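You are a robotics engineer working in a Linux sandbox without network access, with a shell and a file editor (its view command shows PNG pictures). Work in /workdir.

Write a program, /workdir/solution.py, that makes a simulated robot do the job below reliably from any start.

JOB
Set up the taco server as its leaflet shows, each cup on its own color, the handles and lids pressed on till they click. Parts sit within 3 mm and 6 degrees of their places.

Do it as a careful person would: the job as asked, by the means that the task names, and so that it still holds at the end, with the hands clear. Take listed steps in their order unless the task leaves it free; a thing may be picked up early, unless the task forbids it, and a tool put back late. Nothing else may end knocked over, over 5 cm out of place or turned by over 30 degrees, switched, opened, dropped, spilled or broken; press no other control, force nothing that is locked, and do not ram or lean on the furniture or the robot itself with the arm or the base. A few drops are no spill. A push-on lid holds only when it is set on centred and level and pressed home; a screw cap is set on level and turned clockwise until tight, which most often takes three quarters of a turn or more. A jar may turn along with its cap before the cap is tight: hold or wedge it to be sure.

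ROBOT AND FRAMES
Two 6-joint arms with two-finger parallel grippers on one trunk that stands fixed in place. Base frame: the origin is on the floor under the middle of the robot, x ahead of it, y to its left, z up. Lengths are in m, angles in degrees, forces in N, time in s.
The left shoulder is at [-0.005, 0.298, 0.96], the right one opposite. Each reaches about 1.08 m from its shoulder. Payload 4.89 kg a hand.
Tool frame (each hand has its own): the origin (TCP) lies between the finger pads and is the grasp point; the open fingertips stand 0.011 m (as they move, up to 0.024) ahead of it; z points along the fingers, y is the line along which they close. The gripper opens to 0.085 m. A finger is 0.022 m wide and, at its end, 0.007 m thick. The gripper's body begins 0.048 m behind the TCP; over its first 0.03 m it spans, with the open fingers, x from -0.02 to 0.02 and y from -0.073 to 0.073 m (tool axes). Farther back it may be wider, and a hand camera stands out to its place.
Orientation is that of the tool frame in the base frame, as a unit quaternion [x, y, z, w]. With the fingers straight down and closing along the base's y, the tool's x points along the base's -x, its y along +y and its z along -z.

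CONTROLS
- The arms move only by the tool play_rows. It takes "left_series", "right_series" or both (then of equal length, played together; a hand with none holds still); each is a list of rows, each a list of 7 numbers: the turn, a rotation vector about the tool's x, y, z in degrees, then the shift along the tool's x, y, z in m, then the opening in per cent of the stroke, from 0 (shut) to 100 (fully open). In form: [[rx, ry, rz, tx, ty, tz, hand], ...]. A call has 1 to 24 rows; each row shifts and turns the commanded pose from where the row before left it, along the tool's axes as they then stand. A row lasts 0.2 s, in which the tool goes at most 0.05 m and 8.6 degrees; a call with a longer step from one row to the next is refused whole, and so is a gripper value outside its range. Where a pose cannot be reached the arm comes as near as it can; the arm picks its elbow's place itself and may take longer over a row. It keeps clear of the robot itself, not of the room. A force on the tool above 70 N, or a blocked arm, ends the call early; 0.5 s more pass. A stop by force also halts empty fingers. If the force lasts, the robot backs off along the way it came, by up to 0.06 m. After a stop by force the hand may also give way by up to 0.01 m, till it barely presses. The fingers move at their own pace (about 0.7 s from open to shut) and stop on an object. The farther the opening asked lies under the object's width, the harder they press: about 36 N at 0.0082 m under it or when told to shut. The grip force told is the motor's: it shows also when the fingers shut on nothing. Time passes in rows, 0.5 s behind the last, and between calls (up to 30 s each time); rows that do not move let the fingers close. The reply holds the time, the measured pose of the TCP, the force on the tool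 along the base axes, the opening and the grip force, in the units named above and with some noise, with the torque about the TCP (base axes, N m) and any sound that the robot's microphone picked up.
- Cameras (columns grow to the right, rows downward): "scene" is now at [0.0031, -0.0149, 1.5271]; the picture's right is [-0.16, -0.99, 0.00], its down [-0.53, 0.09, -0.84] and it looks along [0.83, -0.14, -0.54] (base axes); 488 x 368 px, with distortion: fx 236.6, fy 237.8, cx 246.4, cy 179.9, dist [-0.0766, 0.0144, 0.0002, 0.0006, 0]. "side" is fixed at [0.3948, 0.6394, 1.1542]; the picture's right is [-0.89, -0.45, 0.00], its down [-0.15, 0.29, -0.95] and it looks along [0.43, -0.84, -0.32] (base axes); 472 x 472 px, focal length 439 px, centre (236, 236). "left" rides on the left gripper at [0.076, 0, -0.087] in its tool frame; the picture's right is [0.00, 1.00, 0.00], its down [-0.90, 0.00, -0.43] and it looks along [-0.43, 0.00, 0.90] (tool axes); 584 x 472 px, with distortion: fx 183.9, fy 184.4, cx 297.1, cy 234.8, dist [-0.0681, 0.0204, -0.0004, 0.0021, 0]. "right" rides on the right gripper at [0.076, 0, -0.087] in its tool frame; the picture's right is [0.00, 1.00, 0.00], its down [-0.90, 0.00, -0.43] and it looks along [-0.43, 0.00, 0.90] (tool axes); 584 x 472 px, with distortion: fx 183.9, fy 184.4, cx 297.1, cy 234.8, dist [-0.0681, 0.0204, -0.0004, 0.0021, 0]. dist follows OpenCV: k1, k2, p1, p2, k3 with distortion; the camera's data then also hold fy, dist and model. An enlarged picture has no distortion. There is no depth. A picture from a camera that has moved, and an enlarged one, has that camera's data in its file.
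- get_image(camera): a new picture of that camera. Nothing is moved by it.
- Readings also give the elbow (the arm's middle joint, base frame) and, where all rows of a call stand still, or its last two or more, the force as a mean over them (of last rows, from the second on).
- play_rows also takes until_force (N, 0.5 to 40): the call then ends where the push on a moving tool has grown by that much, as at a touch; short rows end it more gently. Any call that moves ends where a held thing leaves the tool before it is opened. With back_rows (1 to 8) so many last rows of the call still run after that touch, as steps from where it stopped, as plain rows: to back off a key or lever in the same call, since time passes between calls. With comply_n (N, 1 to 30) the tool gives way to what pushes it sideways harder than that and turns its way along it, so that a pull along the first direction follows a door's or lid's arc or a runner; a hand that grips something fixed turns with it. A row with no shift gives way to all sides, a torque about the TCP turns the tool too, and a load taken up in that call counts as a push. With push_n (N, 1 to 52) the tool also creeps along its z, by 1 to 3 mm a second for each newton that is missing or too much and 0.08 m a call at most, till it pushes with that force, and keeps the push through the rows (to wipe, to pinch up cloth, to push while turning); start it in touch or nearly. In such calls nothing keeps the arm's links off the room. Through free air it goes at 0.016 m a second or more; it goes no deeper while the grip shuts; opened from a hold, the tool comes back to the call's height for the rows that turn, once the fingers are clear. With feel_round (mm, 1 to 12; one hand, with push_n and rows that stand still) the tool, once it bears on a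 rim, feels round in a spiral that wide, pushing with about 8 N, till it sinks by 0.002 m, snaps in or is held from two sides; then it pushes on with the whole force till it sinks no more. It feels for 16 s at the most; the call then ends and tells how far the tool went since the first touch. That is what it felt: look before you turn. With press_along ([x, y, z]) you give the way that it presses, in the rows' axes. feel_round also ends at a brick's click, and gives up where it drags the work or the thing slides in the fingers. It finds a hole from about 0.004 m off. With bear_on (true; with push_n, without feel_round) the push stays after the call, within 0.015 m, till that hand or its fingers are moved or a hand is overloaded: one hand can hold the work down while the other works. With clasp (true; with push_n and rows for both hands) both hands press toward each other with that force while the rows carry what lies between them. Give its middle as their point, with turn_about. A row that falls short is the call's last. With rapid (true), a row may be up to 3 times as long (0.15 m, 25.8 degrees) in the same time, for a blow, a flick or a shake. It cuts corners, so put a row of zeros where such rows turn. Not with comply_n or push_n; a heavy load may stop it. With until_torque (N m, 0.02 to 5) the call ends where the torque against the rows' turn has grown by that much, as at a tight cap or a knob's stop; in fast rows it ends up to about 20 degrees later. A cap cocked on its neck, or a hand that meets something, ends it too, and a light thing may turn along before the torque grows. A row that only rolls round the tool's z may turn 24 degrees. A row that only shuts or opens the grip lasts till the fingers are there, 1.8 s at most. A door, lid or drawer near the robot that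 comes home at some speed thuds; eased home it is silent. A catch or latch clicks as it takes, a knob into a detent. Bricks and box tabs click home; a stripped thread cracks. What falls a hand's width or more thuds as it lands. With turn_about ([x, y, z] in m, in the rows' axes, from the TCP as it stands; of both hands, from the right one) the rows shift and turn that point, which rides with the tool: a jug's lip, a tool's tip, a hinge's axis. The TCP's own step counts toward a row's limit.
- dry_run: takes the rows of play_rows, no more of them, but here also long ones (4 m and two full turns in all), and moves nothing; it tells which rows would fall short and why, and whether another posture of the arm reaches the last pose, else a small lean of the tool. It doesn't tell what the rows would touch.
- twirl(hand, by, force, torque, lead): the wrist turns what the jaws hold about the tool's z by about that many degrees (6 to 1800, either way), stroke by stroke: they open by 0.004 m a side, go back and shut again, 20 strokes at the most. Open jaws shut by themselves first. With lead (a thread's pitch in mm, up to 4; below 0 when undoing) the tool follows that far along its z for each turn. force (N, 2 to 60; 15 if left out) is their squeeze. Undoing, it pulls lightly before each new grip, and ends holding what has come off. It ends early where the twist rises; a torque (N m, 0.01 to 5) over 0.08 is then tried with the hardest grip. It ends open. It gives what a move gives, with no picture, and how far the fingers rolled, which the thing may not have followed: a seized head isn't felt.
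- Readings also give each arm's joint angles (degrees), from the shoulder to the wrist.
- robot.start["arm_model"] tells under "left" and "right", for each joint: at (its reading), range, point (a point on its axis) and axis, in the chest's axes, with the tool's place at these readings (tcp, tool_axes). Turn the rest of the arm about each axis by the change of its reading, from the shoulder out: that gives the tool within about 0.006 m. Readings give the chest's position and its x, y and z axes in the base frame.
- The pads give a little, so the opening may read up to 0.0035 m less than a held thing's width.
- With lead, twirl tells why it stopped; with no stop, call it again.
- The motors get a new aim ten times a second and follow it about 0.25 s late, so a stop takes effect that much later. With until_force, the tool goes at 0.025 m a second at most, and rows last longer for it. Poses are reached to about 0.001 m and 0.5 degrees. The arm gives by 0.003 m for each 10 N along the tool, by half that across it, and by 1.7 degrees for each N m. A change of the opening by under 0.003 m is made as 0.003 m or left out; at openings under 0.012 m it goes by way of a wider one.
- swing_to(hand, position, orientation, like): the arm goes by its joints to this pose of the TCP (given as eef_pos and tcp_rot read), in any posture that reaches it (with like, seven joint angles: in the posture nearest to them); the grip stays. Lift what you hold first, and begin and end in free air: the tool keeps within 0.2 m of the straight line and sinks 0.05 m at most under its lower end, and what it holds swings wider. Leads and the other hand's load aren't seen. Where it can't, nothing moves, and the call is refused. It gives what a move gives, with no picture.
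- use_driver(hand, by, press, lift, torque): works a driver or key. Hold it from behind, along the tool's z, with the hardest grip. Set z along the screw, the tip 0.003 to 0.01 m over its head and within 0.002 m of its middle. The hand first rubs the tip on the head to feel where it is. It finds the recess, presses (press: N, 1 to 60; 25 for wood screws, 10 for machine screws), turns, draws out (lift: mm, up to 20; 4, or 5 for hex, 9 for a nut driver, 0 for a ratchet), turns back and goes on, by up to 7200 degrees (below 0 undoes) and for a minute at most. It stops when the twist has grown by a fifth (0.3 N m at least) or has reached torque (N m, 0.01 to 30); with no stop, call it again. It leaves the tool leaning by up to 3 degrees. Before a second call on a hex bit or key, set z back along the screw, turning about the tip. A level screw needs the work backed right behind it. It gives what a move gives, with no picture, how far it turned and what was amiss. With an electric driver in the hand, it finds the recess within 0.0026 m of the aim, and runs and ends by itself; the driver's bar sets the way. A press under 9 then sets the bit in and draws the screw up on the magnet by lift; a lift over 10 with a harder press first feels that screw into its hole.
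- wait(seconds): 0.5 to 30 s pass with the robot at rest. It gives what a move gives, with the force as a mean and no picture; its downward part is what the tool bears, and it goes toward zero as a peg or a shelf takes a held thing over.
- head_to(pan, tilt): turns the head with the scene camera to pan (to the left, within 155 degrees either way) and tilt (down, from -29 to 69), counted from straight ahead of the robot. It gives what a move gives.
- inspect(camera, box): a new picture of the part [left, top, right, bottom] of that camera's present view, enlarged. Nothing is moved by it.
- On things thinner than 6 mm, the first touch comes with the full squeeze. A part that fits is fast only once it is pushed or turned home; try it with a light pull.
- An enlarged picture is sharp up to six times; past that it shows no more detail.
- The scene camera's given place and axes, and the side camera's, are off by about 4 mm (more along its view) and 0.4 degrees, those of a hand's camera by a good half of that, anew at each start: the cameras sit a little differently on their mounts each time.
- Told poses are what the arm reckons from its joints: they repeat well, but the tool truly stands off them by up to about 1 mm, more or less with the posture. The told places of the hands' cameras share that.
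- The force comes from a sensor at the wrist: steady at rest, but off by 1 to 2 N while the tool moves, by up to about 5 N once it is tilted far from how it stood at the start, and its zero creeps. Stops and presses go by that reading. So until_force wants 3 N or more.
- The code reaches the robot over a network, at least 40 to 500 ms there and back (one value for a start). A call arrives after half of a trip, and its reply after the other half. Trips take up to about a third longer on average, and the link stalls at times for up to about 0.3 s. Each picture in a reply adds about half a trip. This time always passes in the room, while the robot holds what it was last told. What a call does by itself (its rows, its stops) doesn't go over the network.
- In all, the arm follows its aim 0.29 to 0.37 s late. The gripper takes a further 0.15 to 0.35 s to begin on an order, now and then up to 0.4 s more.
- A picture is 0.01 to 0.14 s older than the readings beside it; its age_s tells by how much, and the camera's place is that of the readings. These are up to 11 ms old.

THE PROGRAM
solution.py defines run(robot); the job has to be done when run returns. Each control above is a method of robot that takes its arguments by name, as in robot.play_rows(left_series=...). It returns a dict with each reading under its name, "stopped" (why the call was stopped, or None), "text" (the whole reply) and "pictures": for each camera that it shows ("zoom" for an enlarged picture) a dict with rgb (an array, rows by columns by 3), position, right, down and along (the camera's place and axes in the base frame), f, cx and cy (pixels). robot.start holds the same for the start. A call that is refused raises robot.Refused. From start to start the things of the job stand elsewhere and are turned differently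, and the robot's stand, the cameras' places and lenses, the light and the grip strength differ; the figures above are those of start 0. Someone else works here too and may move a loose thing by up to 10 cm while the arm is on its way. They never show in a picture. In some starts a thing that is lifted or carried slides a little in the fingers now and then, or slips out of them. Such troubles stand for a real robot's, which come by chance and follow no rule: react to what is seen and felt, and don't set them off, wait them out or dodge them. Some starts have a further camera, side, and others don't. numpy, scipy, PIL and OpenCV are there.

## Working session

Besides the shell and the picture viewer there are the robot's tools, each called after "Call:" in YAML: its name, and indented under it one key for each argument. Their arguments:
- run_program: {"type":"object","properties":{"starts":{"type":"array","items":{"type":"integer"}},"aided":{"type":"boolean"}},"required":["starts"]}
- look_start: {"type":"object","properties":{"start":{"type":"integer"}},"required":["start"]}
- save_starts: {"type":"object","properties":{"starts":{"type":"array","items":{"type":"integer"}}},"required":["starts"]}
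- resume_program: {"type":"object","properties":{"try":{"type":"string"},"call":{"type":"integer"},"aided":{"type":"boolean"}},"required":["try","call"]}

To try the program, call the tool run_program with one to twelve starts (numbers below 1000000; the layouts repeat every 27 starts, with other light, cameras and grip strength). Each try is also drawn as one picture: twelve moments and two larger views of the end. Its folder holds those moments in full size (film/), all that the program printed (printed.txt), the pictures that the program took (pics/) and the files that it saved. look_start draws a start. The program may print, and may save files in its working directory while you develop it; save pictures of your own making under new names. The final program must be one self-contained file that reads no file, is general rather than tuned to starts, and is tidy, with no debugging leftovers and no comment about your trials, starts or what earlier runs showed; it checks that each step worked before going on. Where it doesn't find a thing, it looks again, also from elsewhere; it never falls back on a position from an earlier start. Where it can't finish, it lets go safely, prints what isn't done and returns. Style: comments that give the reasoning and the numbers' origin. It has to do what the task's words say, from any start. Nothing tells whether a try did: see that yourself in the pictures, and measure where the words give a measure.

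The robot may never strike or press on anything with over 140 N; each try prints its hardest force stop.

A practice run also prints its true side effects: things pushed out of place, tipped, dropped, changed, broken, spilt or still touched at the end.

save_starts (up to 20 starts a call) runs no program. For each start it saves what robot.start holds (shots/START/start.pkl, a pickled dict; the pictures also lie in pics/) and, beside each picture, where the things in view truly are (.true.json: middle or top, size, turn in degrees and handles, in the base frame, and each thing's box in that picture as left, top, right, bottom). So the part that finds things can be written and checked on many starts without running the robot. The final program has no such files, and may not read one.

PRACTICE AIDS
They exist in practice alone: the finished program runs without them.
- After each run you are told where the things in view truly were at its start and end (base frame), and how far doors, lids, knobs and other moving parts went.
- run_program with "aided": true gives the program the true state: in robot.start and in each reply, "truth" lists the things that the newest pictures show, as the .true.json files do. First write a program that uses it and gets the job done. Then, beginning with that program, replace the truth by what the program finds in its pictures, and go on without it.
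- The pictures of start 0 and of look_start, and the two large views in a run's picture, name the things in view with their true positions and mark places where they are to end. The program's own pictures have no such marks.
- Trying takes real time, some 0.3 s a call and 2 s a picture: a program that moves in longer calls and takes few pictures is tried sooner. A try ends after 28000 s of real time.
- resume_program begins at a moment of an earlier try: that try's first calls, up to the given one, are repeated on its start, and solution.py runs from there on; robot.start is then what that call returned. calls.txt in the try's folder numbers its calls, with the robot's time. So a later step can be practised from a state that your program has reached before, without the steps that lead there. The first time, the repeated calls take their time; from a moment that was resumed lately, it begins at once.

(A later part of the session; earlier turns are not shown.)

```bash
cd /workdir && cat src/c_vision.py src/d_search.py
```

```text
# --------------------------------------------------------------------------
# Pictures, and fitting wire models to them
# --------------------------------------------------------------------------

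def camera_pose(picture):
    pose = frame(picture['position'], picture['right'], picture['down'], picture['along'])
    return motion(six_of(pose))


def ray_share(eye, points, pose, boxes, margin=0.0):
    """At what share of the way from the eye to each point does the sight meet one of the boxes?"""
    back = inv(pose)
    eye = carry(back, eye)
    rays = (carry(back, points) - eye)[:, None] + 1e-12
    boxes = np.asarray(boxes)
    near, far = (boxes[:, 0] - margin - eye) / rays, (boxes[:, 1] + margin - eye) / rays
    enter, leave = np.minimum(near, far).max(-1), np.maximum(near, far).min(-1)
    return np.where((0 < enter) & (enter < leave), enter, np.inf).min(-1)


class View:
    """An enlarged picture (it has no distortion) and its camera's pose."""

    DIRECTIONS = 16
    BLOCK = 5  # pixels

    def __init__(self, picture, pose, screens=()):
        self.rgb = np.asarray(picture['rgb'], np.float32)
        self.f = picture['f']
        # Array indices count from the first pixel's middle, cx and cy from its corner.
        self.centre = np.array([picture['cx'], picture['cy']]) - 0.5
        self.size = np.array(self.rgb.shape[1::-1])
        self.pose = pose
        self.screens = list(screens)  # (pose, boxes) of the robot's own parts
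        self.unblock()

    @property
    def eye(self):
        return place_of(self.pose)

    def pixels(self, points):
        return self.flatten(carry(inv(self.pose), points))

    def flatten(self, local):
        return self.centre + self.f * local[..., :2] / np.maximum(local[..., 2:], 1e-6)

    def contains(self, pixels):
        return ((pixels > 2) & (pixels < self.size - 3)).all(-1)

    def index(self, pixels):
        whole = np.rint(np.clip(pixels, 0, self.size - 1)).astype(int)
        return whole[..., 1], whole[..., 0]

    def hides(self, points, screens=()):
        shares = [ray_share(self.eye, points, *screen, 1 * MM) for screen in self.screens]
        shares += [ray_share(self.eye, points, *screen, -0.5 * MM) for screen in screens]
        return np.min(shares, 0, initial=np.inf) < 1

    def block(self, screens, margin=0.0):
        """Note boxes that block the sight, for the quick test of many points."""
        rows, columns = [(np.arange(count) + 0.5) * self.BLOCK for count in self.depth.shape]
        flat = (lattice(rows, columns)[:, ::-1] - self.centre) / self.f
        ahead = carry(self.pose, np.c_[flat, np.ones(len(flat))])
        for pose, boxes in screens:
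            pixels = self.pixels(carry(pose, corners_of(boxes)))
            if (pixels.max(0) > 0).all() and (pixels.min(0) < self.size).all():
                depth = ray_share(self.eye, ahead, pose, boxes, margin)
                self.depth = np.minimum(self.depth, depth.reshape(self.depth.shape))

    def unblock(self):
        self.depth = np.full(self.size[::-1] // self.BLOCK + 1, np.inf)  # of what blocks the sight
        self.block(self.screens, 2 * MM)

    def spot(self, local):
        """Which points, given in the camera's frame, are in sight, and their array indices."""
        pixels = self.flatten(local)
        rows, columns = self.index(pixels)
        free = local[..., 2] < self.depth[rows // self.BLOCK, columns // self.BLOCK] + 3 * MM
        return self.contains(pixels) & free, (rows, columns)

    @cached_property
    def slopes(self):
        """The colour gradient across and down the picture, in levels a pixel."""
        smooth = cv2.GaussianBlur(self.rgb, (0, 0), 0.7)
        return [cv2.Sobel(smooth, cv2.CV_32F, *order) / 8 for order in ((1, 0), (0, 1))]

    @cached_property
    def least_edge(self):
        """The gradient that stands out from this picture's grain and from the wood's figure."""
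        grain = np.median(np.hypot(*map(norm, self.slopes))[::3, ::3])
        return max(2.2 * grain, 0.03 * np.median(self.rgb[::3, ::3].max(-1)))

    @cached_property
    def edge_distance(self):
        """For each direction of the gradient, every pixel's distance from such an edge."""
        across, down = self.slopes
        edges = cv2.Canny((16 * across).astype(np.int16), (16 * down).astype(np.int16),
                          10 * self.least_edge, 18 * self.least_edge, L2gradient=True) > 0
        strength = np.hypot(norm(across), norm(down))
        edges &= strength > 0.4 * ndimage.maximum_filter(strength, 5)
        angle = 0.5 * np.arctan2(2 * dot(across, down), dot(across, across) - dot(down, down))
        angle += np.pi * (across.sum(-1) * np.cos(angle) + down.sum(-1) * np.sin(angle) < 0)
        sector = 2 * np.pi / self.DIRECTIONS
        maps = []
        for k in range(self.DIRECTIONS):
            others = np.ones(edges.shape, np.uint8)
            others[edges] = np.cos(angle[edges] - k * sector) < np.cos(sector)
            maps.append(cv2.distanceTransform(others, cv2.DIST_L2, 3).clip(0, 255).astype(np.uint8))
        return np.array(maps)

    @cached_property
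    def colours(self):
        """Masks of the kit's colours, wide enough to hold under any cast of the light."""
        red, green, blue = cv2.GaussianBlur(self.rgb, (0, 0), 1.0).transpose(2, 0, 1) + 4
        value = np.maximum(np.maximum(red, green), blue)
        warmth = (red - blue) / (red + blue)
        table = (warmth < -0.09) & (blue > green) & (green > red)
        level = np.median(value[table]) if table.mean() > 0.03 else np.median(value)
        table &= value > 0.45 * level
        black = (value < 0.75 * level) & (np.abs(warmth) < 0.2) & (green < 0.56 * (red + blue))
        return {
            'table': table,
            'not table': ~table,
            'black': black,
            'not black': ~black,
            'grey': black | ((value < 1.35 * level) & (np.abs(warmth) < 0.07)),
            'white': (red > 0.7 * level) & (np.abs(warmth) < 0.13),
            'steel': np.abs(warmth) < 0.1,
            'red': (red > 1.6 * green) & (green - blue < 0.3 * (red - green)),
            'green': (green > 0.95 * red) & (green > 1.25 * blue),
            'wood': (warmth > 0.04) & (green > 0.62 * red) & (green > blue) & (green < 1.05 * red),
            'corn': (warmth > 0.2) & (green > 0.55 * red) & (green - blue > 0.7 * (red - green)),
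        }

    def edges_near(self, pixels, normals, darker, reach):
        """Search along each normal. Gives the offsets of edges, and how sure each is (0 to 1)."""
        steps = np.arange(-reach - 1, reach + 2)
        grid = (pixels[:, None] + steps[:, None] * normals[:, None]).astype(np.float32)
        across, down = [cv2.remap(slope, grid, None, cv2.INTER_CUBIC) for slope in self.slopes]
        cos, sin = normals.T[..., None, None]
        along = across * cos + down * sin
        strength, askew = norm(along), norm(down * cos - across * sin)
        # Sharpening leaves weak echoes beside a strong edge.
        rival = ndimage.maximum_filter1d(strength, 7, axis=1) + 1e-6
        # A shadow's rim is a broad slope: only what rises above its surroundings counts.
        sharp = np.maximum(strength - 1.5 * ndimage.grey_opening(strength, (1, 9)), 0)
        sure = sharp ** 4 / (sharp ** 4 + self.least_edge ** 4)
        sure *= np.minimum(2 * strength / rival, 1) ** 2 * (askew < 0.6 * strength)
        sure *= along.sum(-1) * darker[:, None] <= 0
        before, here, after = strength[:, :-2], strength[:, 1:-1], strength[:, 2:]
        peak = (here > before) & (here >= after)
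        between = 0.5 * (after - before) / np.maximum(2 * here - before - after, 1e-6)
        return steps[1:-1] + between * peak, sure[:, 1:-1] * peak


def outline(wire, local):
    """A wire model as a camera sees it, for its pose (or poses) in the camera's frame.

    Gives the edge points, the normals of the planes through the eye that touch
    the part there, and whether each sample faces the camera.
    """
    centre, tangent = carry(local, wire[:, :3]), swing(local, wire[:, 3:6])
    side = np.cross(tangent, unit(centre))
    first, second = [dot(swing(local, wire[:, i:i + 3]), centre) <= 0 for i in (6, 9)]
    facing = (first | second) & ~(first & second & (wire[:, 13] > 0)) & (norm(side) > 0.3)
    side = unit(side)
    return centre + wire[:, 12:13] * side, side, facing


class Trace:
    """The edges that one view shows near a wire model at a given pose."""

    def __init__(self, shape, pose, view, reach, screens=()):
        local = inv(view.pose) @ pose
        points, side, shown = outline(shape.wire, local)
        pixels = view.flatten(points)
        shown &= view.contains(pixels)
        world = carry(view.pose, points)
        # The boxes are square where the part is round: only their cores hide its own edges.
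        cores = [box.mean(0) + (box - box.mean(0)) * 0.68 for box in shape.solids]
        shown &= ~view.hides(world, screens) & (ray_share(view.eye, world, pose, cores) > 1)
        self.view, self.shown = view, shown
        self.points = carry(inv(local), points[shown])
        self.pixels, self.normals = pixels[shown], unit(side[shown, :2])
        self.scale = view.f / max(carry(local, shape.middle)[2], 0.05)  # pixels a metre
        self.offsets = self.sure = np.zeros((0, 1))
        if shown.any():
            self.offsets, self.sure = view.edges_near(
                self.pixels, self.normals, shape.wire[shown, 14], int(reach * self.scale) + 3)

    def displacement(self, pose):
        """How far each sample moves along its normal, in pixels, with the part at pose."""
        return dot(self.view.pixels(carry(pose, self.points)) - self.pixels, self.normals)

    def pull(self, now, blur):
        """The edge that draws each sample, its weight, and how well the sample sits on it.

        An edge counts less the farther off it lies; blur (m) sets how fast.
        """
        spread = max(blur * self.scale, 0.8)
        votes = self.sure * np.exp(-0.5 * ((self.offsets - now[:, None]) / spread) ** 2)
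        total = votes.sum(1)
        goal = (votes * self.offsets).sum(1) / np.maximum(total, 1e-9)
        return goal, np.sqrt(total / (total + 0.25)) / spread, votes.max(1)


class Fit:
    """A wire model's pose, fitted to the edges in some views.

    slack holds six tolerances (three shifts, three turns) about the expected pose,
    along the given axes; a tiny one keeps that motion out of the fit. The edges
    draw the model first from afar (reach), then only from close by.
    """

    FINE = 0.4 * MM

    def __init__(self, shape, pose, views, slack, axes=None, reach=3 * MM, screens=(),
                 expected=None):
        expected = pose if expected is None else expected
        pivot = shift(carry(expected, shape.middle)) if axes is None else axes
        rest, slack = inv(pivot) @ expected, np.asarray(slack, float)
        six = six_of(inv(pivot) @ pose @ inv(rest))
        probes = np.vstack([np.zeros(6), np.diag([1e-5] * 3 + [1e-2] * 3)])
        for blur in [*np.geomspace(reach, self.FINE, 4), self.FINE]:
            traces = [Trace(shape, pose, view, 2.5 * blur, screens) for view in views]
            for _ in range(4):
                # Neighbouring samples err alike, so the expectation weighs three times.
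                rows, gaps = [np.diag(3 / slack)], [-3 * six / slack]
                poses = pivot @ motion(six + probes) @ rest
                for trace in traces:
                    moved = trace.displacement(poses)
                    goal, weight, _ = trace.pull(moved[0], blur)
                    rows.append((moved[1:] - moved[0]).T / probes.sum(0) * weight[:, None])
                    gaps.append((goal - moved[0]) * weight)
                six = six + np.linalg.lstsq(np.vstack(rows), np.concatenate(gaps), rcond=None)[0]
            pose = pivot @ motion(six) @ rest
        self.shape, self.pose, self.traces = shape, pose, traces
        self.hits = [trace.pull(trace.displacement(pose), 1.5 * self.FINE)[2] for trace in traces]
        self.seen = sum(map(len, self.hits))
        # The share of the visible samples that lie on an edge; a handful proves nothing.
        self.score = sum(map(np.sum, self.hits)) / max(self.seen, 20)


def mount_error(views, base):
    """How a hand's camera truly sits, from its views of the base in several postures.

    Only the true mount puts the base at one and the same place in all of them.
    Gives the correction to the camera's told pose, and the base's pose.
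    """
    fits = [Fit(BASE, base, [view], [0.01] * 3 + [2] * 3, reach=5 * MM) for view in views]
    fits = [fit for fit in fits if fit.score > 0.5]
    if len(fits) < len(views) - 1:
        raise Setback('the base is not clear in the pictures')
    pulls = [fit.traces[0].pull(fit.traces[0].displacement(fit.pose), Fit.FINE) for fit in fits]

    def misfit(values):
        error, pose = motion(values[:6]), base @ motion(values[6:])
        gaps = [values[:6] / ([3 * MM] * 3 + [0.3] * 3), pose[2, :2] / 2e-4]
        for fit, (goal, weight, _) in zip(fits, pulls):
            told = fit.traces[0].view.pose
            gaps.append((fit.traces[0].displacement(told @ inv(told @ error) @ pose) - goal) * weight / 3)
        return np.concatenate(gaps)

    values = least_squares(misfit, np.zeros(12), x_scale=([MM] * 3 + [0.2] * 3) * 2).x
    return motion(values[:6]), base @ motion(values[6:])


# --------------------------------------------------------------------------
# Finding parts in pictures
# --------------------------------------------------------------------------

def colour_share(colour, points, views):
    """For each of many sets of points, the share that has the colour where it is in sight."""
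    right, seen = np.zeros((2, len(points)))
    middles = points.mean(1)
    for view in views:
        near = view.contains(view.pixels(middles))
        if near.any():
            shown, index = view.spot(carry(inv(view.pose), points[near].reshape(-1, 3)))
            seen[near] += shown.reshape(near.sum(), -1).mean(1)
            right[near] += (shown & view.colours[colour][index]).reshape(near.sum(), -1).mean(1)
    # What is barely in sight is not confirmed.
    return right / np.maximum(seen, 0.7 * min(len(views), 2))


def colour_match(shape, poses, views):
    """For each of many poses, how well the views confirm the part's colours, from 0 to 1."""
    match, upturned = np.ones(len(poses)), poses[:, 2, 2] < 0
    for colour, points in shape.patches.items():
        for these, shown in ((~upturned, colour), (upturned, shape.upturned.get(colour, colour))):
            match[these] *= colour_share(shown, carry(poses[these], points), views)
    return match ** (1 / len(shape.patches))


def edge_match(shape, poses, views, tolerance, samples=60):
    """For each of many poses, the share of the wire model that lies near a matching edge."""
    wire = shape.wire[np.linspace(0, len(shape.wire) - 1, samples).astype(int)]
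    hits, seen = np.zeros((2, len(poses)))
    middles = carry(poses, shape.middle)
    for view in views:
        near = view.contains(view.pixels(middles))
        if not near.any():
            continue
        points, side, facing = outline(wire, inv(view.pose) @ poses[near])
        shown, index = view.spot(points)
        shown &= facing
        sector = np.rint(heading(side) / 360 * View.DIRECTIONS).astype(int)
        rising, falling = [view.edge_distance[((sector + k) % View.DIRECTIONS, *index)]
                           for k in (0, View.DIRECTIONS // 2)]
        distance = np.minimum(np.where(wire[:, 14] > 0, 255, rising),
                              np.where(wire[:, 14] < 0, 255, falling))
        spread = np.maximum(tolerance * view.f / np.maximum(points[..., 2], 0.01), 1)
        hits[near] += (shown * np.exp(-0.5 * (distance / spread) ** 2)).sum(-1)
        seen[near] += shown.sum(-1)
    # A pose is not borne out by hiding most of the part.
    return hits / (seen + 0.2 * samples)


def home_in(shape, poses, views, spread, axes=None, tries=400):
    """The best match near some poses, by ever narrower scatters round the best so far.

    spread holds six widths (three shifts, three turns) along the given axes.
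    """
    chance = np.random.default_rng(0)
    axes = shift(carry(poses[0], shape.middle)) if axes is None else axes
    spread = np.asarray(spread, float)
    width = max(spread[:3].max(), np.radians(spread[3:].max()) * shape.radius)
    for share in (1, 0.6, 0.35, 0.2):
        scatter = axes @ motion(chance.normal(size=(tries, 6)) * spread * share) @ inv(axes)
        poses = np.concatenate([poses, scatter @ poses[chance.integers(len(poses), size=tries)]])
        match = edge_match(shape, poses, views, max(0.5 * width * share, 0.8 * MM))
        poses = poses[np.argsort(-match)[:tries // 40]]
    return poses[0]


def best_fit(shape, pose, views, spread, slack, screens, axes=None, lead=0.12):
    """Fit a part at the expected pose and, in case it has shifted, at the best match near it.

    The latter always gains a little by chance, so its score has to have a lead.
    """
    for view in views:
        view.unblock()
        view.block(screens)
    expected = Fit(shape, pose, views, slack, axes, 1.5 * MM, screens)
    found = home_in(shape, pose[None], views, spread, axes)
    if shape.round_about is not None:  # no picture tells its turn about its own axis
        axis = np.eye(3)[shape.round_about]
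        found = moved_to(turn_onto(swing(pose, axis), swing(found, axis)) @ pose, place_of(found))
    shifted = Fit(shape, found, views, np.maximum(spread, slack), axes, 1.5 * MM, screens, pose)
    return shifted if shifted.score > expected.score + lead else expected


def slid_home(shape, pose, views):
    """A long part's sides match wherever it lies along them: find where its ends match too."""
    length = np.eye(3)[np.argmax(np.diff(shape.bounds, axis=0)[0, :2])]
    poses = pose @ shift(span(0.5 * shape.radius, 0.5 * MM)[:, None] * length)
    return poses[np.argmax(edge_match(shape, poses, views, 1 * MM, len(shape.wire)))]


def distinct(poses, shape, count):
    """The first few of the poses, leaving out those close to an earlier one."""
    ends = carry(poses, corners_of([shape.bounds]) if shape.round_about != 2 else [shape.middle])
    chosen, left = [], np.ones(len(poses), bool)
    while left.any() and len(chosen) < count:
        chosen.append(np.argmax(left))
        apart = norm(ends[:, :, None] - ends[chosen[-1]]).min(-1).max(-1)
        left &= apart > max(14 * MM, 0.2 * shape.radius)
    return poses[chosen]


def sunk_share(points, others, margin=-1 * MM):
    """For each set of points, the share that lies inside the boxes of other parts."""
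    inside = np.zeros(points.shape[:-1], bool)
    for pose, boxes in others:
        local = carry(inv(pose), points.reshape(-1, 3)).reshape(points.shape)
        for low, high in boxes:
            inside |= ((local > low - margin) & (local < high + margin)).all(-1)
    return inside.mean(-1)


def ranked(shape, poses, views, tolerance, samples, kept):
    """So many of the poses as match best in colours and edges, the best first."""
    match = np.zeros(len(poses))
    for batch in np.array_split(np.arange(len(poses)), len(poses) // 10000 + 1):  # to save memory
        colours = colour_match(shape, poses[batch], views)
        batch, colours = batch[colours > 0.6], colours[colours > 0.6]
        match[batch] = colours * edge_match(shape, poses[batch], views, tolerance, samples)
    return poses[np.argsort(-match)[:min(kept, np.count_nonzero(match))]]


def candidates(shape, rests, views, places, others, tolerance):
    """Poses in which the part may be resting at one of the places, the likeliest first."""
    yaws = np.arange(0, 360 / len(shape.alike) / len(shape.twins) if len(rests) == 1 else 360,
                     min(np.degrees(2.5 * tolerance / shape.radius), 20))
    yaws = yaws[:1] if shape.round_about == 2 and len(rests) == 1 else yaws
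    colour, (anchor, *_) = next(iter(shape.patches.items()))
    poses = []
    for rest in rests:
        over = carry(rest, anchor)
        seeds = places + over * Z
        shown = shape.upturned.get(colour, colour) if rest[2, 2] < 0 else colour
        seeds = seeds[colour_share(shown, seeds[:, None], views) > 0.55]
        seeds = seeds[sunk_share(seeds[:, None], others) == 0]
        seeds = shift(np.random.default_rng(0).permutation(seeds)[:250000 // len(yaws)])
        poses.append((seeds[:, None] @ turn(Z, yaws) @ shift(-over) @ rest).reshape(-1, 4, 4))
    poses = np.concatenate(poses)
    for samples, kept in ((20, 3000), (70, 1000)):
        poses = ranked(shape, poses, views, tolerance, samples, kept)
    return poses[sunk_share(carry(poses, shape.wire[::4, :3]), others) < 0.2]


def free_fit(shape, pose, views, screens, slack=(3 * MM, 3 * MM, 3 * MM, 6, 6, 6)):
    """Fit a part either way round. It counts for less without its colours, or if mostly hidden."""
    fit = max((Fit(shape, pose @ twin, views, slack, reach=2 * MM, screens=screens)
               for twin in shape.twins), key=lambda fit: fit.score)
    in_sight = np.any([trace.shown for trace in fit.traces], 0).mean()
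    fit.score *= colour_match(shape, fit.pose[None], views)[0] * min(in_sight / 0.5, 1)
    return fit


def find(shape, views, places, count, others=(), hints=(), tumbled=False):
    """Fits of such parts, resting at some of the places or as hinted, the clearest first.

    others holds the poses and boxes of the parts that are known already.
    """
    tolerance = max(3 * MM, 0.03 * shape.radius)  # about half the step between the poses tried
    rests = shape.rests + shape.tumbles * tumbled
    poses = distinct(candidates(shape, rests, views, places, others, tolerance), shape, 2 * count + 8)
    spread = [tolerance, tolerance, 0, 0, 0, np.degrees(tolerance / shape.radius)]
    slack = [tolerance, tolerance, 0.3 * MM, 0.5, 0.5, 5]
    fits = []
    for i, pose in enumerate([*hints, *poses]):
        near = [view for view in views if view.contains(view.pixels(carry(pose, shape.middle)))]
        pose = home_in(shape, pose[None], near, spread, tries=160) if i >= len(hints) else pose
        fit = Fit(shape, pose, near, slack, reach=0.6 * tolerance, screens=others)
        if fit.score < 0.2:
            continue
        fit = free_fit(shape, slid_home(shape, fit.pose, near), near, others, slack)
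        fit.score *= 1.4 if i < len(hints) else 1
        fits.append(fit)
    found = []
    for fit in sorted(fits, key=lambda fit: -fit.score):
        taken = [(other.pose, [shape.bounds]) for other in found]
        if sunk_share(carry(fit.pose, shape.wire[:, :3]), taken, shape.elbow_room) < 0.25:
            found.append(fit)
    return found


def landings(shape, last, floor, scatter, chance, count=200000):
    """Poses at random in which a part may have landed that fell from the last pose.

    Most often it stays upright or tips over one of its own axes, on the table or on the base.
    """
    def any_of(choices):
        return np.array(choices)[chance.integers(len(choices), size=count)]

    tipped = last @ turn(any_of([X, Y, Y]), chance.normal(0, any_of([0, 60, 60, 60])))
    resting = turn(Z, chance.uniform(0, 360, count)) @ any_of(shape.rests + shape.tumbles)
    poses = np.where(any_of([0, 1])[:, None, None], tipped, resting)
    poses = turn(chance.normal(size=(count, 3)), any_of([3, 10, 40])) @ poses
    middles = carry(last, shape.middle) + chance.normal(0, scatter * any_of([0.3, 1, 1]), (3, count)).T
    middles[:, 2] = floor + any_of([0] * 8 + [BASE_THICK] * 8 + [*range(0, 60, 5)]) * MM
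    middles[:, 2] -= (poses[:, 2, :3] @ (shape.wire[::4, :3] - shape.middle).T).min(1)
    return moved_to(poses, middles - swing(poses, shape.middle))


def find_anyhow(shape, views, last, floor, scatter, screens, solids):
    """Fits of a part that has fallen, and may lie or lean in any way outside the solids.

    A crowd of poses breeds its best matches; each kind of pose gets one place in it.
    """
    chance = np.random.default_rng(0)
    poses = np.concatenate([[last], landings(shape, last, floor, scatter, chance)])
    half, axes = shape.bounds[1] - shape.middle, np.eye(3)
    spread = np.r_[[0.7] * 3, np.degrees(1 / norm(np.cross(axes, half)))]
    if shape.round_about is not None:
        axes = np.outer((1, -1), axes[shape.round_about])
    marks = shape.middle + half * axes
    for step, kept in zip(np.geomspace(6 * MM, 1 * MM, 8), np.geomspace(600, 40, 8).astype(int)):
        poses = ranked(shape, poses, views, step, 40, 8 * kept)
        poses = poses[sunk_share(carry(poses, shape.wire[::2, :3]), solids, 1 * MM) < 0.4]
        kinds = np.rint(carry(poses, marks) / (2 * step)).reshape(len(poses), marks.size)
        best = poses[np.sort(np.unique(kinds, axis=0, return_index=True)[1])[:kept]]
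        changes = motion(chance.normal(size=(30, kept, 6)) * spread * step)[:, :len(best)]
        poses = np.concatenate([best, *(best @ shift(shape.middle) @ changes @ shift(-shape.middle))])
    return [free_fit(shape, pose, views, screens) for pose in [*best[:3], *distinct(best, shape, 8)]]
```

```bash
cd /workdir && cat src/e_arm.py src/f_room.py
```

```text
# --------------------------------------------------------------------------
# The robot
# --------------------------------------------------------------------------

STROKE = 85.3 * MM
PAD_HALF_WIDTH = 11 * MM
ROW_SHIFT, ROW_TURN, ROWS_A_CALL = 0.04, 8.0, 24  # a little under what play_rows allows


def tip_ahead(opening):
    """How far the fingertips stand ahead of the TCP: they swing on links 57 mm long."""
    return np.sqrt(0.057 ** 2 - (opening / 2 - 0.006) ** 2) - 0.0325


def hand_boxes(opening):
    """Boxes round the gripper in the tool's frame, as measured in pictures of it."""
    tip, half = tip_ahead(opening) / MM, opening / 2 / MM
    boxes = [((-19, -48 - 0.7 * half, tip - 75), (19, 48 + 0.7 * half, tip - 60)),  # links
             ((-20, -64 - 0.3 * half, -100), (20, 64 + 0.3 * half, tip - 75)),
             ((-38, -38, -220), (38, 38, -90)),    # body
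             ((-56, -17, -126), (-30, 17, -80)),   # the box on its back
             ((84, -17, -125), (100, 17, -82)),    # camera
             ((38, -17, -125), (84, 17, -91))]
    for side in (1, -1):
        for wide, inner, outer, back, front in ((11, 0, 6.5, 38, 0),      # pad
                                                (7.5, 6.5, 13.5, 45, 7),  # its carrier
                                                (14, 0, 32, 60, 42)):     # knuckle
            low, high = sorted((side * (half + inner), side * (half + outer)))
            boxes.append(((-wide, low, tip - back), (wide, high, tip - front)))
    return np.array(boxes) * MM


def between(start, end, step=ROW_SHIFT, long_way=False):
    """Poses from start (left out) to end, at most one row apart.

    The turn about the vertical is made on its own, so that what is held stays upright.
    """
    change = end[:3, :3] @ start[:3, :3].T
    yaw = np.degrees(np.arctan2(change[1, 0] - change[0, 1], change[0, 0] + change[1, 1]))
    rest = six_of(turn(Z, -yaw) @ end @ inv(start))[3:]
    yaw -= long_way * np.copysign(360, yaw)
    way = place_of(end) - place_of(start)
    count = int(max(norm(way) / step, np.hypot(yaw, norm(rest)) / ROW_TURN)) + 1
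    share = np.arange(1, count + 1) / count
    return moved_to(turn(Z, yaw * share) @ turn(rest, share) @ start,
                    place_of(start) + share[:, None] * way)


class Camera:
    """A camera's lens and place, so as to ask for the enlarged picture of some points."""

    SHARPEST = 6  # an enlarged picture gains no detail past this

    def __init__(self, rig, name, arm=None):
        self.rig, self.name, self.arm = rig, name, arm
        self.lens = rig.robot.start['pictures'][name]
        self.size = np.array(self.lens['rgb'].shape[1::-1])
        self.mount = inv(self.carrier) @ camera_pose(self.lens)
        self.error = np.eye(4)  # from its told pose to its true one
        self.trued = False

    @property
    def carrier(self):
        return self.arm.pose if self.arm else np.eye(4)

    def view(self, points):
        lens = self.lens
        local = carry(inv(self.carrier @ self.mount @ self.error), points)
        flat = np.clip(local[:, :2] / np.maximum(local[:, 2:], 0.01), -2, 2)
        k1, k2 = lens.get('dist', (0, 0))[:2]
        square = dot(flat, flat)[:, None]
        pixels = (lens['cx'], lens['cy']) + lens['f'] * flat * (1 + square * (k1 + k2 * square))
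        low, high = np.clip([pixels.min(0), pixels.max(0)], 0, self.size)
        half = max(((high - low) / self.size).max(), 1 / self.SHARPEST) * self.size / 2
        middle = np.clip((low + high) / 2, half, self.size - half)
        box = [int(round(v)) for v in (*(middle - half), *(middle + half))]
        picture = self.rig.robot.inspect(camera=self.name, box=box)['pictures']['zoom']
        return View(picture, camera_pose(picture) @ self.error, self.rig.screens())


class Arm:
    """One arm with its gripper and its camera."""

    LEAST_ELBOW = 9    # nearer to full stretch the arm follows its rows badly
    WRIST_RANGE = 173  # its stop is at 175
    WRIST_FOLD = 269   # the first wrist joint's stop is at 273
    LEAST_SKEW = 18    # the wrist locks where the tool comes parallel to the elbow's axis

    def __init__(self, rig, side):
        self.rig, self.side = rig, side
        model = rig.robot.start['arm_model'][side]
        joints = np.array(model['point']) + rig.readings['chest position']
        across, tool = unit(model['axis'][1]), unit(model['axis'][6])
        self.root = joints[0]
        self.upper = norm(np.cross(joints[3] - joints[1], across))
        self.fore = norm(np.cross(joints[4] - joints[3], across))
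        # The upper arm, the forearm and the hand each swing in a plane of their own.
        self.planes = (joints[[1, 3, 5]] - self.root) @ across
        to_tcp = np.array(model['tcp']) - model['point'][5]
        self.wrist_link, self.hand_length = norm(np.cross(to_tcp, tool)), abs(to_tcp @ tool)
        self.aim, self.opening = self.pose, self.width  # as last asked for
        self.camera = Camera(rig, side, self)
        # The part in the hand, its pose in the tool's frame, and its width between the pads.
        self.held = self.hold = self.held_width = None

    def reading(self, name):
        return self.rig.readings[f'{self.side}_{name}']

    @property
    def pose(self):
        pose = shift(self.reading('eef_pos'))
        pose[:3, :3] = Rotation.from_quat(self.reading('tcp_rot')).as_matrix()
        return pose

    @property
    def width(self):
        return self.reading('width')

    @property
    def is_holding(self):
        """Empty jaws press only when they are shut; at rest the force reads under 0.4 N."""
        return self.width > 2 * MM and self.reading('gripper_force') > 0.7

    def posture(self, poses):
        """The arm, elbow up, for tool poses: its links, its wrist's roll, and its strain.

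        A link is a capsule: two ends and a radius. The strain grows toward the
        joints' limits and is infinite where the arm does not get there.
        """
        tcp, along = place_of(poses), poses[..., :3, 2]
        hand = tcp - self.hand_length * along
        away = hand - self.root
        distance = np.maximum(norm(away[..., :2]), 0.15)
        bearing = np.radians(heading(away)) - np.arcsin(self.planes[2] / distance)
        out = np.stack([np.cos(bearing), np.sin(bearing), 0 * bearing], -1)
        across = np.cross(Z, out)
        link = unit(np.cross(along, across))
        middle = hand - self.wrist_link * link
        wrist = middle + (self.planes[1] - self.planes[2]) * across
        far, high = dot(wrist - self.root, out), (wrist - self.root)[..., 2]
        stretch = np.hypot(far, high)
        bend = (stretch ** 2 - self.upper ** 2 - self.fore ** 2) / (2 * self.upper * self.fore)
        rise = np.arctan2(high, far) + np.arccos(np.clip(
            (stretch ** 2 + self.upper ** 2 - self.fore ** 2) / (2 * stretch * self.upper), -1, 1))
        upper = self.upper * (np.cos(rise)[..., None] * out + np.sin(rise)[..., None] * Z)
        shoulder = self.root + self.planes[0] * across
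        elbow = self.root + self.planes[1] * across + upper
        back = -poses[..., :3, 0]
        roll = np.degrees(np.arctan2(dot(np.cross(link, back), along), dot(link, back)))
        bend = np.degrees(np.arccos(np.clip(bend, -1, 1)))
        fold = 90 + bend + np.degrees(np.arctan2(link[..., 2], dot(link, out)) - rise)
        skew = 90 - np.abs(angle_between(along, across) - 90)
        to_spare = np.min([bend - self.LEAST_ELBOW, self.WRIST_RANGE - np.abs(roll),
                           self.WRIST_FOLD - fold, skew - self.LEAST_SKEW], 0)
        # With the wrist folded, the gripper may come round to the forearm.
        palm, forearm = tcp - 0.1 * along - wrist, unit(elbow - wrist)
        apart = norm(palm - np.maximum(dot(palm, forearm), 0)[..., None] * forearm)
        reached = (to_spare > 0) & (far > 0.1) & (apart > 0.13)
        links = [(shoulder, shoulder + upper, 0.07), (shoulder + upper, elbow, 0.07),
                 (elbow, wrist, 0.05), (wrist + 0.02 * unit(wrist - middle), middle, 0.045),
                 (middle - 0.02 * link, hand, 0.045), (hand - 0.02 * along, tcp - 0.17 * along, 0.04)]
        return links, roll, np.where(reached, np.maximum(25 - to_spare, 0) ** 2 / 15, np.inf)

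    def spheres(self, poses):
        """Centres and radii of spheres that cover the arm from its elbow on."""
        links = self.posture(poses)[0][1:]
        centres = [a + share * (b - a) for a, b, _ in links for share in (0, 0.25, 0.5, 0.75, 1)]
        return np.stack(centres, -2), np.repeat([link[2] for link in links], 5)

    def screens(self):
        """The arm as boxes that hide things from the cameras."""
        screens = [(self.pose, hand_boxes(self.width))]
        for a, b, radius in self.posture(self.pose)[0]:
            box = np.outer((-0.72, 0.72), [radius] * 3) + [0 * Z, norm(b - a) * Z]
            screens.append((shift(a) @ turn_onto(Z + 1e-6 * X, b - a), [box]))
        return screens

    def rows(self, poses):
        """The rows that lead through the poses."""
        hand = float(np.clip(100 * self.opening / STROKE, 0, 100))
        steps = [six_of(inv(a) @ b).round(9).tolist() for a, b in zip([self.aim, *poses], poses)]
        return [[*step[3:], *step[:3], hand] for step in steps]

    def manages(self, path):
        """Does the robot agree that it can follow a path? Only a steeply tilted hand leaves doubt."""
        if path[:, 2, 2].max() < -0.5:
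            return True
        rows = self.rows(path[::-(len(path) // ROWS_A_CALL + 1)][::-1])
        return 'would fall short' not in self.rig.robot.dry_run(**{f'{self.side}_series': rows})['text']

    def play(self, poses, **options):
        """Play a row for each pose. Gives the reason of a stop, if any."""
        rows = self.rows(poses)
        for first in range(0, len(rows), ROWS_A_CALL):
            series = {f'{self.side}_series': rows[first:first + ROWS_A_CALL]}
            stopped = self.rig.note(self.rig.robot.play_rows(**series, **options))
            if stopped:
                return stopped
        return None

    def follow(self, poses, settle=1, **options):
        """Go through the poses, and stand still for some rows at the end."""
        path = [self.aim, *poses]
        stopped = self.play(path[1:] + path[-1:] * settle, **options)
        # Rows go on from the commanded pose, which the tool misses by half a millimetre at
        # random. Only a stop, giving way or falling short puts that pose where the tool is.
        miss = six_of(inv(path[-1]) @ self.pose)
        gave_way = stopped or 'push_n' in options or norm(miss[:3]) > 3 * MM
        self.aim = path[-1] @ motion(miss * (1 if gave_way else 0.25))
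        return stopped

    def move(self, pose, step=0.02, **options):
        return self.follow(between(self.aim, pose, step), **options)

    def nudge(self, way, step=0.02, **options):
        return self.move(shift(way) @ self.aim, step, **options)

    def push(self, way, force, seconds=1.0, **options):
        """Creep along a direction till the tool pushes with that force."""
        along = [float(v) for v in swing(inv(self.pose), way)]
        return self.follow([], int(seconds / 0.2), push_n=force, press_along=along, **options)

    def jaws(self, opening):
        self.opening = opening
        return self.play([self.aim])

    def pinch_lightly(self, width, doubt):
        """Close on a brittle thing a little farther each time, till it is held with about 2 N.

        That takes 0.3 to 0.8 mm of squeeze, and half a millimetre more may crack it.
        """
        opening, firm = width + doubt, 0
        # The first firm touch may only have turned the thing square.
        while firm < 2 and opening > width - 1.2 * MM - doubt:
            self.jaws(opening + 3.5 * MM)  # the jaws make no smaller steps
            self.jaws(opening)
            firm += self.reading('gripper_force') > 1.8
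            opening -= 0.085 * MM if firm else 0.17 * MM


class Rig:
    """The robot with its newest readings."""

    def __init__(self, robot):
        self.robot = robot
        self.readings = dict(robot.start)
        self.clicked = False  # has a snap fit been heard since this was last reset?
        self.arms = [Arm(self, 'right'), Arm(self, 'left')]
        self.head = Camera(self, 'scene')

    def note(self, reply):
        self.readings.update(reply)
        self.clicked |= 'snap' in str(reply.get('heard'))
        return reply.get('stopped')

    def screens(self):
        return [screen for arm in self.arms for screen in arm.screens()]

    def other(self, arm):
        return self.arms[arm is self.arms[0]]

    def face(self, point):
        """Turn the head to a point."""
        way = point - place_of(self.head.mount)
        tilt = np.clip(90 - angle_between(way, -Z), 0, 68)
        self.note(self.robot.head_to(pan=float(heading(way)), tilt=float(tilt)))
        self.head.mount = camera_pose(self.robot.get_image(camera='scene')['pictures']['scene'])


# --------------------------------------------------------------------------
# The table, what stands on it, and ways through it
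# --------------------------------------------------------------------------

CELL = 4 * MM


def skin(shape):
    """Points on a part's surface, each with a radius, for keeping clear of it."""
    radii = np.abs(shape.wire[:, 12])
    points = [np.c_[shape.wire[:, :3], radii][radii < 6 * MM]]
    step = max(6 * MM, shape.radius / 25)
    for low, high in shape.solids:
        grid = lattice(*[np.linspace(a, b, int((b - a) / step) + 2) for a, b in zip(low, high)])
        grid = grid[(grid[:, 2] == high[2]) | (grid[:, 0] == low[0])]  # its top and its front
        if shape.round_about == 2:
            grid = grid[norm(grid[:, :2]) <= high[0]]
        points.append(np.c_[grid, np.zeros(len(grid))])
    return np.vstack(points)


def gap_to(cloud, pose, boxes, enough):
    """The least distance from boxes at a pose to the cloud, or enough if it is more."""
    local = carry(inv(pose), cloud[:, :3])
    reach = enough + cloud[:, 3:]
    near = ((local > boxes[:, 0].min(0) - reach) & (local < boxes[:, 1].max(0) + reach)).all(1)
    if not near.any():
        return enough
    beyond = np.maximum(boxes[:, 0] - local[near, None], local[near, None] - boxes[:, 1])
    distance = norm(np.maximum(beyond, 0)) + np.minimum(beyond.max(-1), 0)
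    return min(enough, (distance.min(1) - cloud[near, 3]).min())


class Part:
    """One part of the kit and where it was last seen."""

    def __init__(self, shape, pose):
        self.shape, self.pose = shape, pose
        self.skin = skin(shape)
        self.seated = False
        self.astray = False  # has it fallen, so that it may lie or lean in any way?

    @property
    def middle(self):
        return carry(self.pose, self.shape.middle)

    def cloud(self):
        return np.c_[carry(self.pose, self.skin[:, :3]), self.skin[:, 3] - self.shape.give * self.seated]

    def surround(self, margin):
        """The corners of a box round the part, for aiming a camera."""
        return carry(self.pose, corners_of([self.shape.bounds + [[-margin], [margin]]]))


class Room:
    """The table top as a grid of cells, the parts on it, and the walls along its far edges."""

    GRID_X, GRID_Y = np.arange(0.3, 1.5, CELL), np.arange(-1.2, 0.9, CELL)
    HOLDER_HEIGHT = 30 * MM  # the dividers' stand and the shells' rack are no higher
    POST_HEIGHT = 0.22       # a strange thing may carry posts that are too thin to be mapped
    LINK_DISC = cv2.getStructuringElement(cv2.MORPH_ELLIPSE, (29, 29))  # a link's width, in cells

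    def __init__(self, rig):
        self.rig = rig
        self.height = 0.74  # a usual table, until the base on it is measured
        self.base, self.parts = None, []
        self.walls = []  # (a point on it, its normal into the room)
        self.front = np.eye(4)  # the pose of the table's front edge
        self.clutter = np.zeros((0, 4))
        self.roof = np.zeros((len(self.GRID_X), len(self.GRID_Y)))  # the arms' links stay over it
        self.top = self.bare = self.low = self.strange = self.roof > 0

    @property
    def cells(self):
        return lattice(self.GRID_X, self.GRID_Y, [self.height]).reshape(*self.top.shape, 3)

    def cell_of(self, points):
        """The indices of the cells under some points."""
        steps = np.rint((points[..., :2] - (self.GRID_X[0], self.GRID_Y[0])) / CELL).astype(int)
        return tuple(np.moveaxis(np.clip(steps, 0, np.array(self.top.shape) - 1), -1, 0))

    def find_edges(self, view):
        """Outline the table. Its back and its right end are taken for walls."""
        shown, index = view.spot(carry(inv(view.pose), self.cells))
        table = ndimage.binary_opening(shown & view.colours['table'][index], iterations=4)
        labels, _ = ndimage.label(table)
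        sizes = np.bincount(labels[table])
        table &= sizes[labels] > 0.1 * sizes.max()
        corners = cv2.boxPoints(cv2.minAreaRect(self.cells[table][:, :2].astype(np.float32)))
        corners = np.c_[corners, np.zeros(4)]
        sides = [((a + b) / 2, unit(corners.mean(0) - (a + b) / 2))
                 for a, b in zip(corners, np.roll(corners, 1, 0))]
        self.top = np.all([(self.cells - point) @ normal > 0 for point, normal in sides], 0)
        *self.walls, (point, normal) = [max(sides, key=lambda side: side[1] @ way) for way in (Y, -X, X)]
        self.put_front(point, normal)

    def put_front(self, point, normal):
        self.front = shift((*point[:2], self.height)) @ turn(Z, heading(normal))
        self.top = self.top & ((self.cells - place_of(self.front)) @ normal > 0)

    def find_clutter(self, views):
        """Map all that is no known part. Space is empty where a view shows the table through it."""
        def sightings(points):
            empty, filled = np.zeros((2, *points.shape[:-1]), bool)
            for view in views:
                shown, index = view.spot(carry(inv(view.pose), points))
                table = ndimage.binary_opening(view.colours['table'])[index]
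                empty, filled = empty | (shown & table), filled | shown
            return empty, filled & ~empty

        self.bare, covered = sightings(self.cells)
        self.bare &= self.top
        covered &= ndimage.binary_erosion(self.top, iterations=3)
        covered = ndimage.binary_opening(covered & (self.distance_from(self.parts) > 6 * MM))
        columns = self.cells[:, :, None] + np.arange(0, 0.16, 2 * CELL)[:, None] * Z
        solid = np.zeros(columns.shape[:-1], bool)
        solid[covered] = np.cumprod(~sightings(columns[covered])[0], 1)
        # No view shows the table through the space over a wide holder.
        holders = [part for part in self.parts if part.shape in (BASE, DIVIDER, SHELL)]
        self.low = self.low | (self.distance_from(holders) < 0.1)
        solid &= ~self.low[..., None] | (columns[..., 2] < self.height + self.HOLDER_HEIGHT)
        points = columns[solid & ~ndimage.binary_erosion(solid, border_value=1)]
        self.clutter = np.c_[points, np.full(len(points), CELL)]
        strange = self.top & ~self.bare & ~self.low & (self.distance_from(self.parts) > 0.06)
        self.strange = ndimage.binary_opening(strange, iterations=4)

    def map_roof(self):
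        """Note for each cell how high things stand within a link's radius of it."""
        roof, cloud = self.height * self.top + self.POST_HEIGHT * self.strange, self.obstacles()
        np.maximum.at(roof, self.cell_of(cloud), cloud[:, 2])
        self.roof = cv2.dilate(roof, self.LINK_DISC)

    def distance_from(self, parts):
        """Each cell's distance from the nearest of the parts, seen from above."""
        free = np.ones_like(self.top)
        free[self.cell_of(np.vstack([part.cloud() for part in parts]))] = False
        return ndimage.distance_transform_edt(free) * CELL

    def put_base(self, pose):
        """Note where the base is; what sits on it goes along."""
        change = pose @ inv(self.base.pose)
        for part in self.parts:
            if part is self.base or part.seated:
                part.pose = change @ part.pose

    @property
    def landmark(self):
        """The wire model by which the base is measured."""
        dividers = sum(part.seated and part.shape is DIVIDER for part in self.parts)
        return RACK if dividers == len(SLOTS_X) else BASE

    def is_on_base(self, point):
        return (np.abs(carry(inv(self.base.pose), point)) < BASE.bounds[1])[:2].all()

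    def obstacles(self, but=None):
        """Points, each with a radius, on all that stands on the table and along its front edge."""
        apart = [but, *[arm.held for arm in self.rig.arms]]
        edge = carry(self.front, lattice([0], span(0.8, CELL), [-CELL]))
        return np.vstack([self.clutter, np.c_[edge, np.zeros(len(edge))],
                          *[part.cloud() for part in self.parts if part not in apart]])

    def screens(self, but=None):
        """The boxes that may hide a part. What sits in the base also hides its hole's rim."""
        rim = np.array([[-1], [1]]) * 2 * MM * (but is self.base)
        return [(part.pose, part.shape.solids + rim * (-0.2 if part.shape is DIVIDER else 1))
                for part in self.parts if part is not but]

    def allows(self, arm, poses, mind_other=False, leeway=0.0):
        """Which tool poses does the arm reach with its links clear of the room (and the other arm)?"""
        allowed = np.isfinite(arm.posture(poses)[2])
        centres, radii = arm.spheres(poses)
        hand = carry(poses, corners_of(hand_boxes(STROKE)[:6]))
        allowed = allowed & (centres[..., 2] - radii > self.roof[self.cell_of(centres)] + 0.02 - leeway).all(-1)
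        for point, normal in self.walls:
            allowed = allowed & ((centres - point) @ normal > radii + 0.02 - leeway).all(-1)
            allowed = allowed & ((hand - point) @ normal > 0.004 - 0.5 * leeway).all(-1)
        if mind_other:
            other = self.rig.other(arm)
            theirs = np.vstack([other.spheres(other.pose)[0], place_of(other.pose)])
            ours = np.concatenate([centres, hand], -2)
            allowed = allowed & (norm(ours[..., None, :] - theirs) > 0.13).all((-1, -2))
        return allowed

    def clearance(self, pose, opening, cloud, enough, load=None):
        """The gap round the hand (and its load: a shape and its pose in the hand), up to enough."""
        bodies = [(pose, hand_boxes(opening))]
        if load:
            bodies.append((pose @ load[1], np.array(load[0].solids)))
        corners = np.vstack([carry(at, corners_of(boxes)) for at, boxes in bodies])
        local = carry(inv(self.base.pose), corners)
        over_base = local[(np.abs(local[:, :2]) < BASE.bounds[1, :2]).all(1), 2]
        local = carry(inv(self.front), corners)
        over_table = local[local[:, 0] > -2 * MM, 2] + 1.5 * MM  # the fingertips may graze it
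        return min([*(gap_to(cloud, *body, enough) for body in bodies), *over_base, *over_table])

    def raised(self, arm, pose, height):
        """The pose lifted to that height, and drawn toward the shoulder if it has to be."""
        pose = shift(Z * max(0.0, height - pose[2, 3])) @ pose
        inward = unit((arm.root - place_of(pose)) * (1, 1, 0))
        poses = shift(np.arange(0, 0.1, 0.005)[:, None] * inward) @ pose
        return poses[np.argmax(self.allows(arm, poses))]

    def passable(self, arm, path):
        """Can the arm follow these poses without its wrist running into a stop?"""
        return (self.allows(arm, path, mind_other=True, leeway=5 * MM).all()
                and np.abs(np.diff(arm.posture(path)[1])).max(initial=0) < 90)

    def eased(self, arm, pose):
        """The pose drawn in to the table's front and no steeper than 45 degrees: there it can turn round."""
        along = swing(pose, Z)
        righted = turn(unit(np.cross(along, -Z)), max(angle_between(along, -Z) - 45, 0)) @ pose
        poses = moved_to(turn(Z, span(90, 10)) @ righted, (0.68, 0.6 * arm.root[1], pose[2, 3]))
        poses = poses[np.argsort(np.abs(arm.posture(poses)[1] - 0.8 * arm.posture(pose)[1]))]
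        return next((each for each in poses if self.passable(arm, between(pose, each))), poses[0])

    def route(self, arm, goal):
        """The lowest way to the goal that passes everything by 15 mm: up, across and down."""
        self.map_roof()
        start, room, cloud = arm.aim, 0.015, self.obstacles()
        load = arm.held and (arm.held.shape, arm.hold)
        opening = max(arm.width, arm.opening)
        needed = [min(self.clearance(end, opening, cloud, room, load) - 2 * MM, 0.01)
                  for end in (start, goal)]
        for height in max(start[2, 3], goal[2, 3]) + np.arange(0, 0.25, 0.01):
            up, over = self.raised(arm, start, height), self.raised(arm, goal, height)
            for stops, long_way in itertools.product(
                    ([up, over], [self.eased(arm, up), self.eased(arm, over)]), (False, True)):
                legs = [(start, up, needed[0]), (up, stops[0], room), (*stops, room),
                        (stops[1], over, room), (over, goal, needed[1])]
                legs = [(between(a, b, long_way=long_way and i == 2), gap)
                        for i, (a, b, gap) in enumerate(legs) if i == 0 or not np.allclose(a, b, atol=1e-5)]
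                path = np.concatenate([poses for poses, _ in legs])
                # The first leg may be leaving a tight spot.
                if (self.passable(arm, path[len(legs[0][0]) - 1:])
                        and all(self.clearance(pose, opening, cloud, gap, load) >= gap
                                for poses, gap in legs[::-1] for pose in poses)
                        and arm.manages(path)):
                    # A standing row ends each leg, or the arm would cut the corner.
                    return [pose for poses, _ in legs for pose in (*poses, poses[-1])]
        raise Setback(f'the {arm.side} arm finds no clear way')

    def travel(self, arm, goal):
        stopped = arm.follow(self.route(arm, goal))
        if stopped or norm(place_of(goal) - place_of(arm.pose)) > 0.01:
            raise Setback(stopped or f'the {arm.side} arm did not get there')

    def lookout(self, arm, point, distance, toward=-Z, spins=(0, 45, -45, 90, -90)):
        """A tool pose from which the hand's camera sees a point, as nearly along toward as can be."""
        out = unit((point - arm.root) * (1, 1, 0))
        spin, lean, sway, off_axis = lattice(spins, range(0, 50, 10), (0, 15, -15, 30, -30),
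                                             (-15, -5, 5, 15)).T
        poses = (turn(np.cross(out, Z), lean) @ turn(out, sway) @ turn_onto(-Z, toward)
                 @ turn(Z, spin) @ DOWN)
        # The fingers come into the picture 30 degrees off the tool's axis.
        sight = np.einsum('nij,nj->ni', poses[:, :3, :3], swing(turn(-Y, off_axis), Z))
        poses = moved_to(poses, point - distance * sight - swing(poses, place_of(arm.camera.mount)))
        cost = (angle_between(sight, toward) + 0.1 * np.abs(spin - spins[0])
                + 0.2 * (lean + np.abs(sway)) + 0.5 * np.abs(off_axis - 5))
        cost[~self.allows(arm, poses)] = np.inf
        cloud = self.obstacles()
        for i in np.argsort(cost):
            if np.isfinite(cost[i]) and self.clearance(poses[i], STROKE, cloud, 0.02) >= 0.02:
                return poses[i]
        raise Setback(f'the {arm.side} camera finds no place to look from')
```

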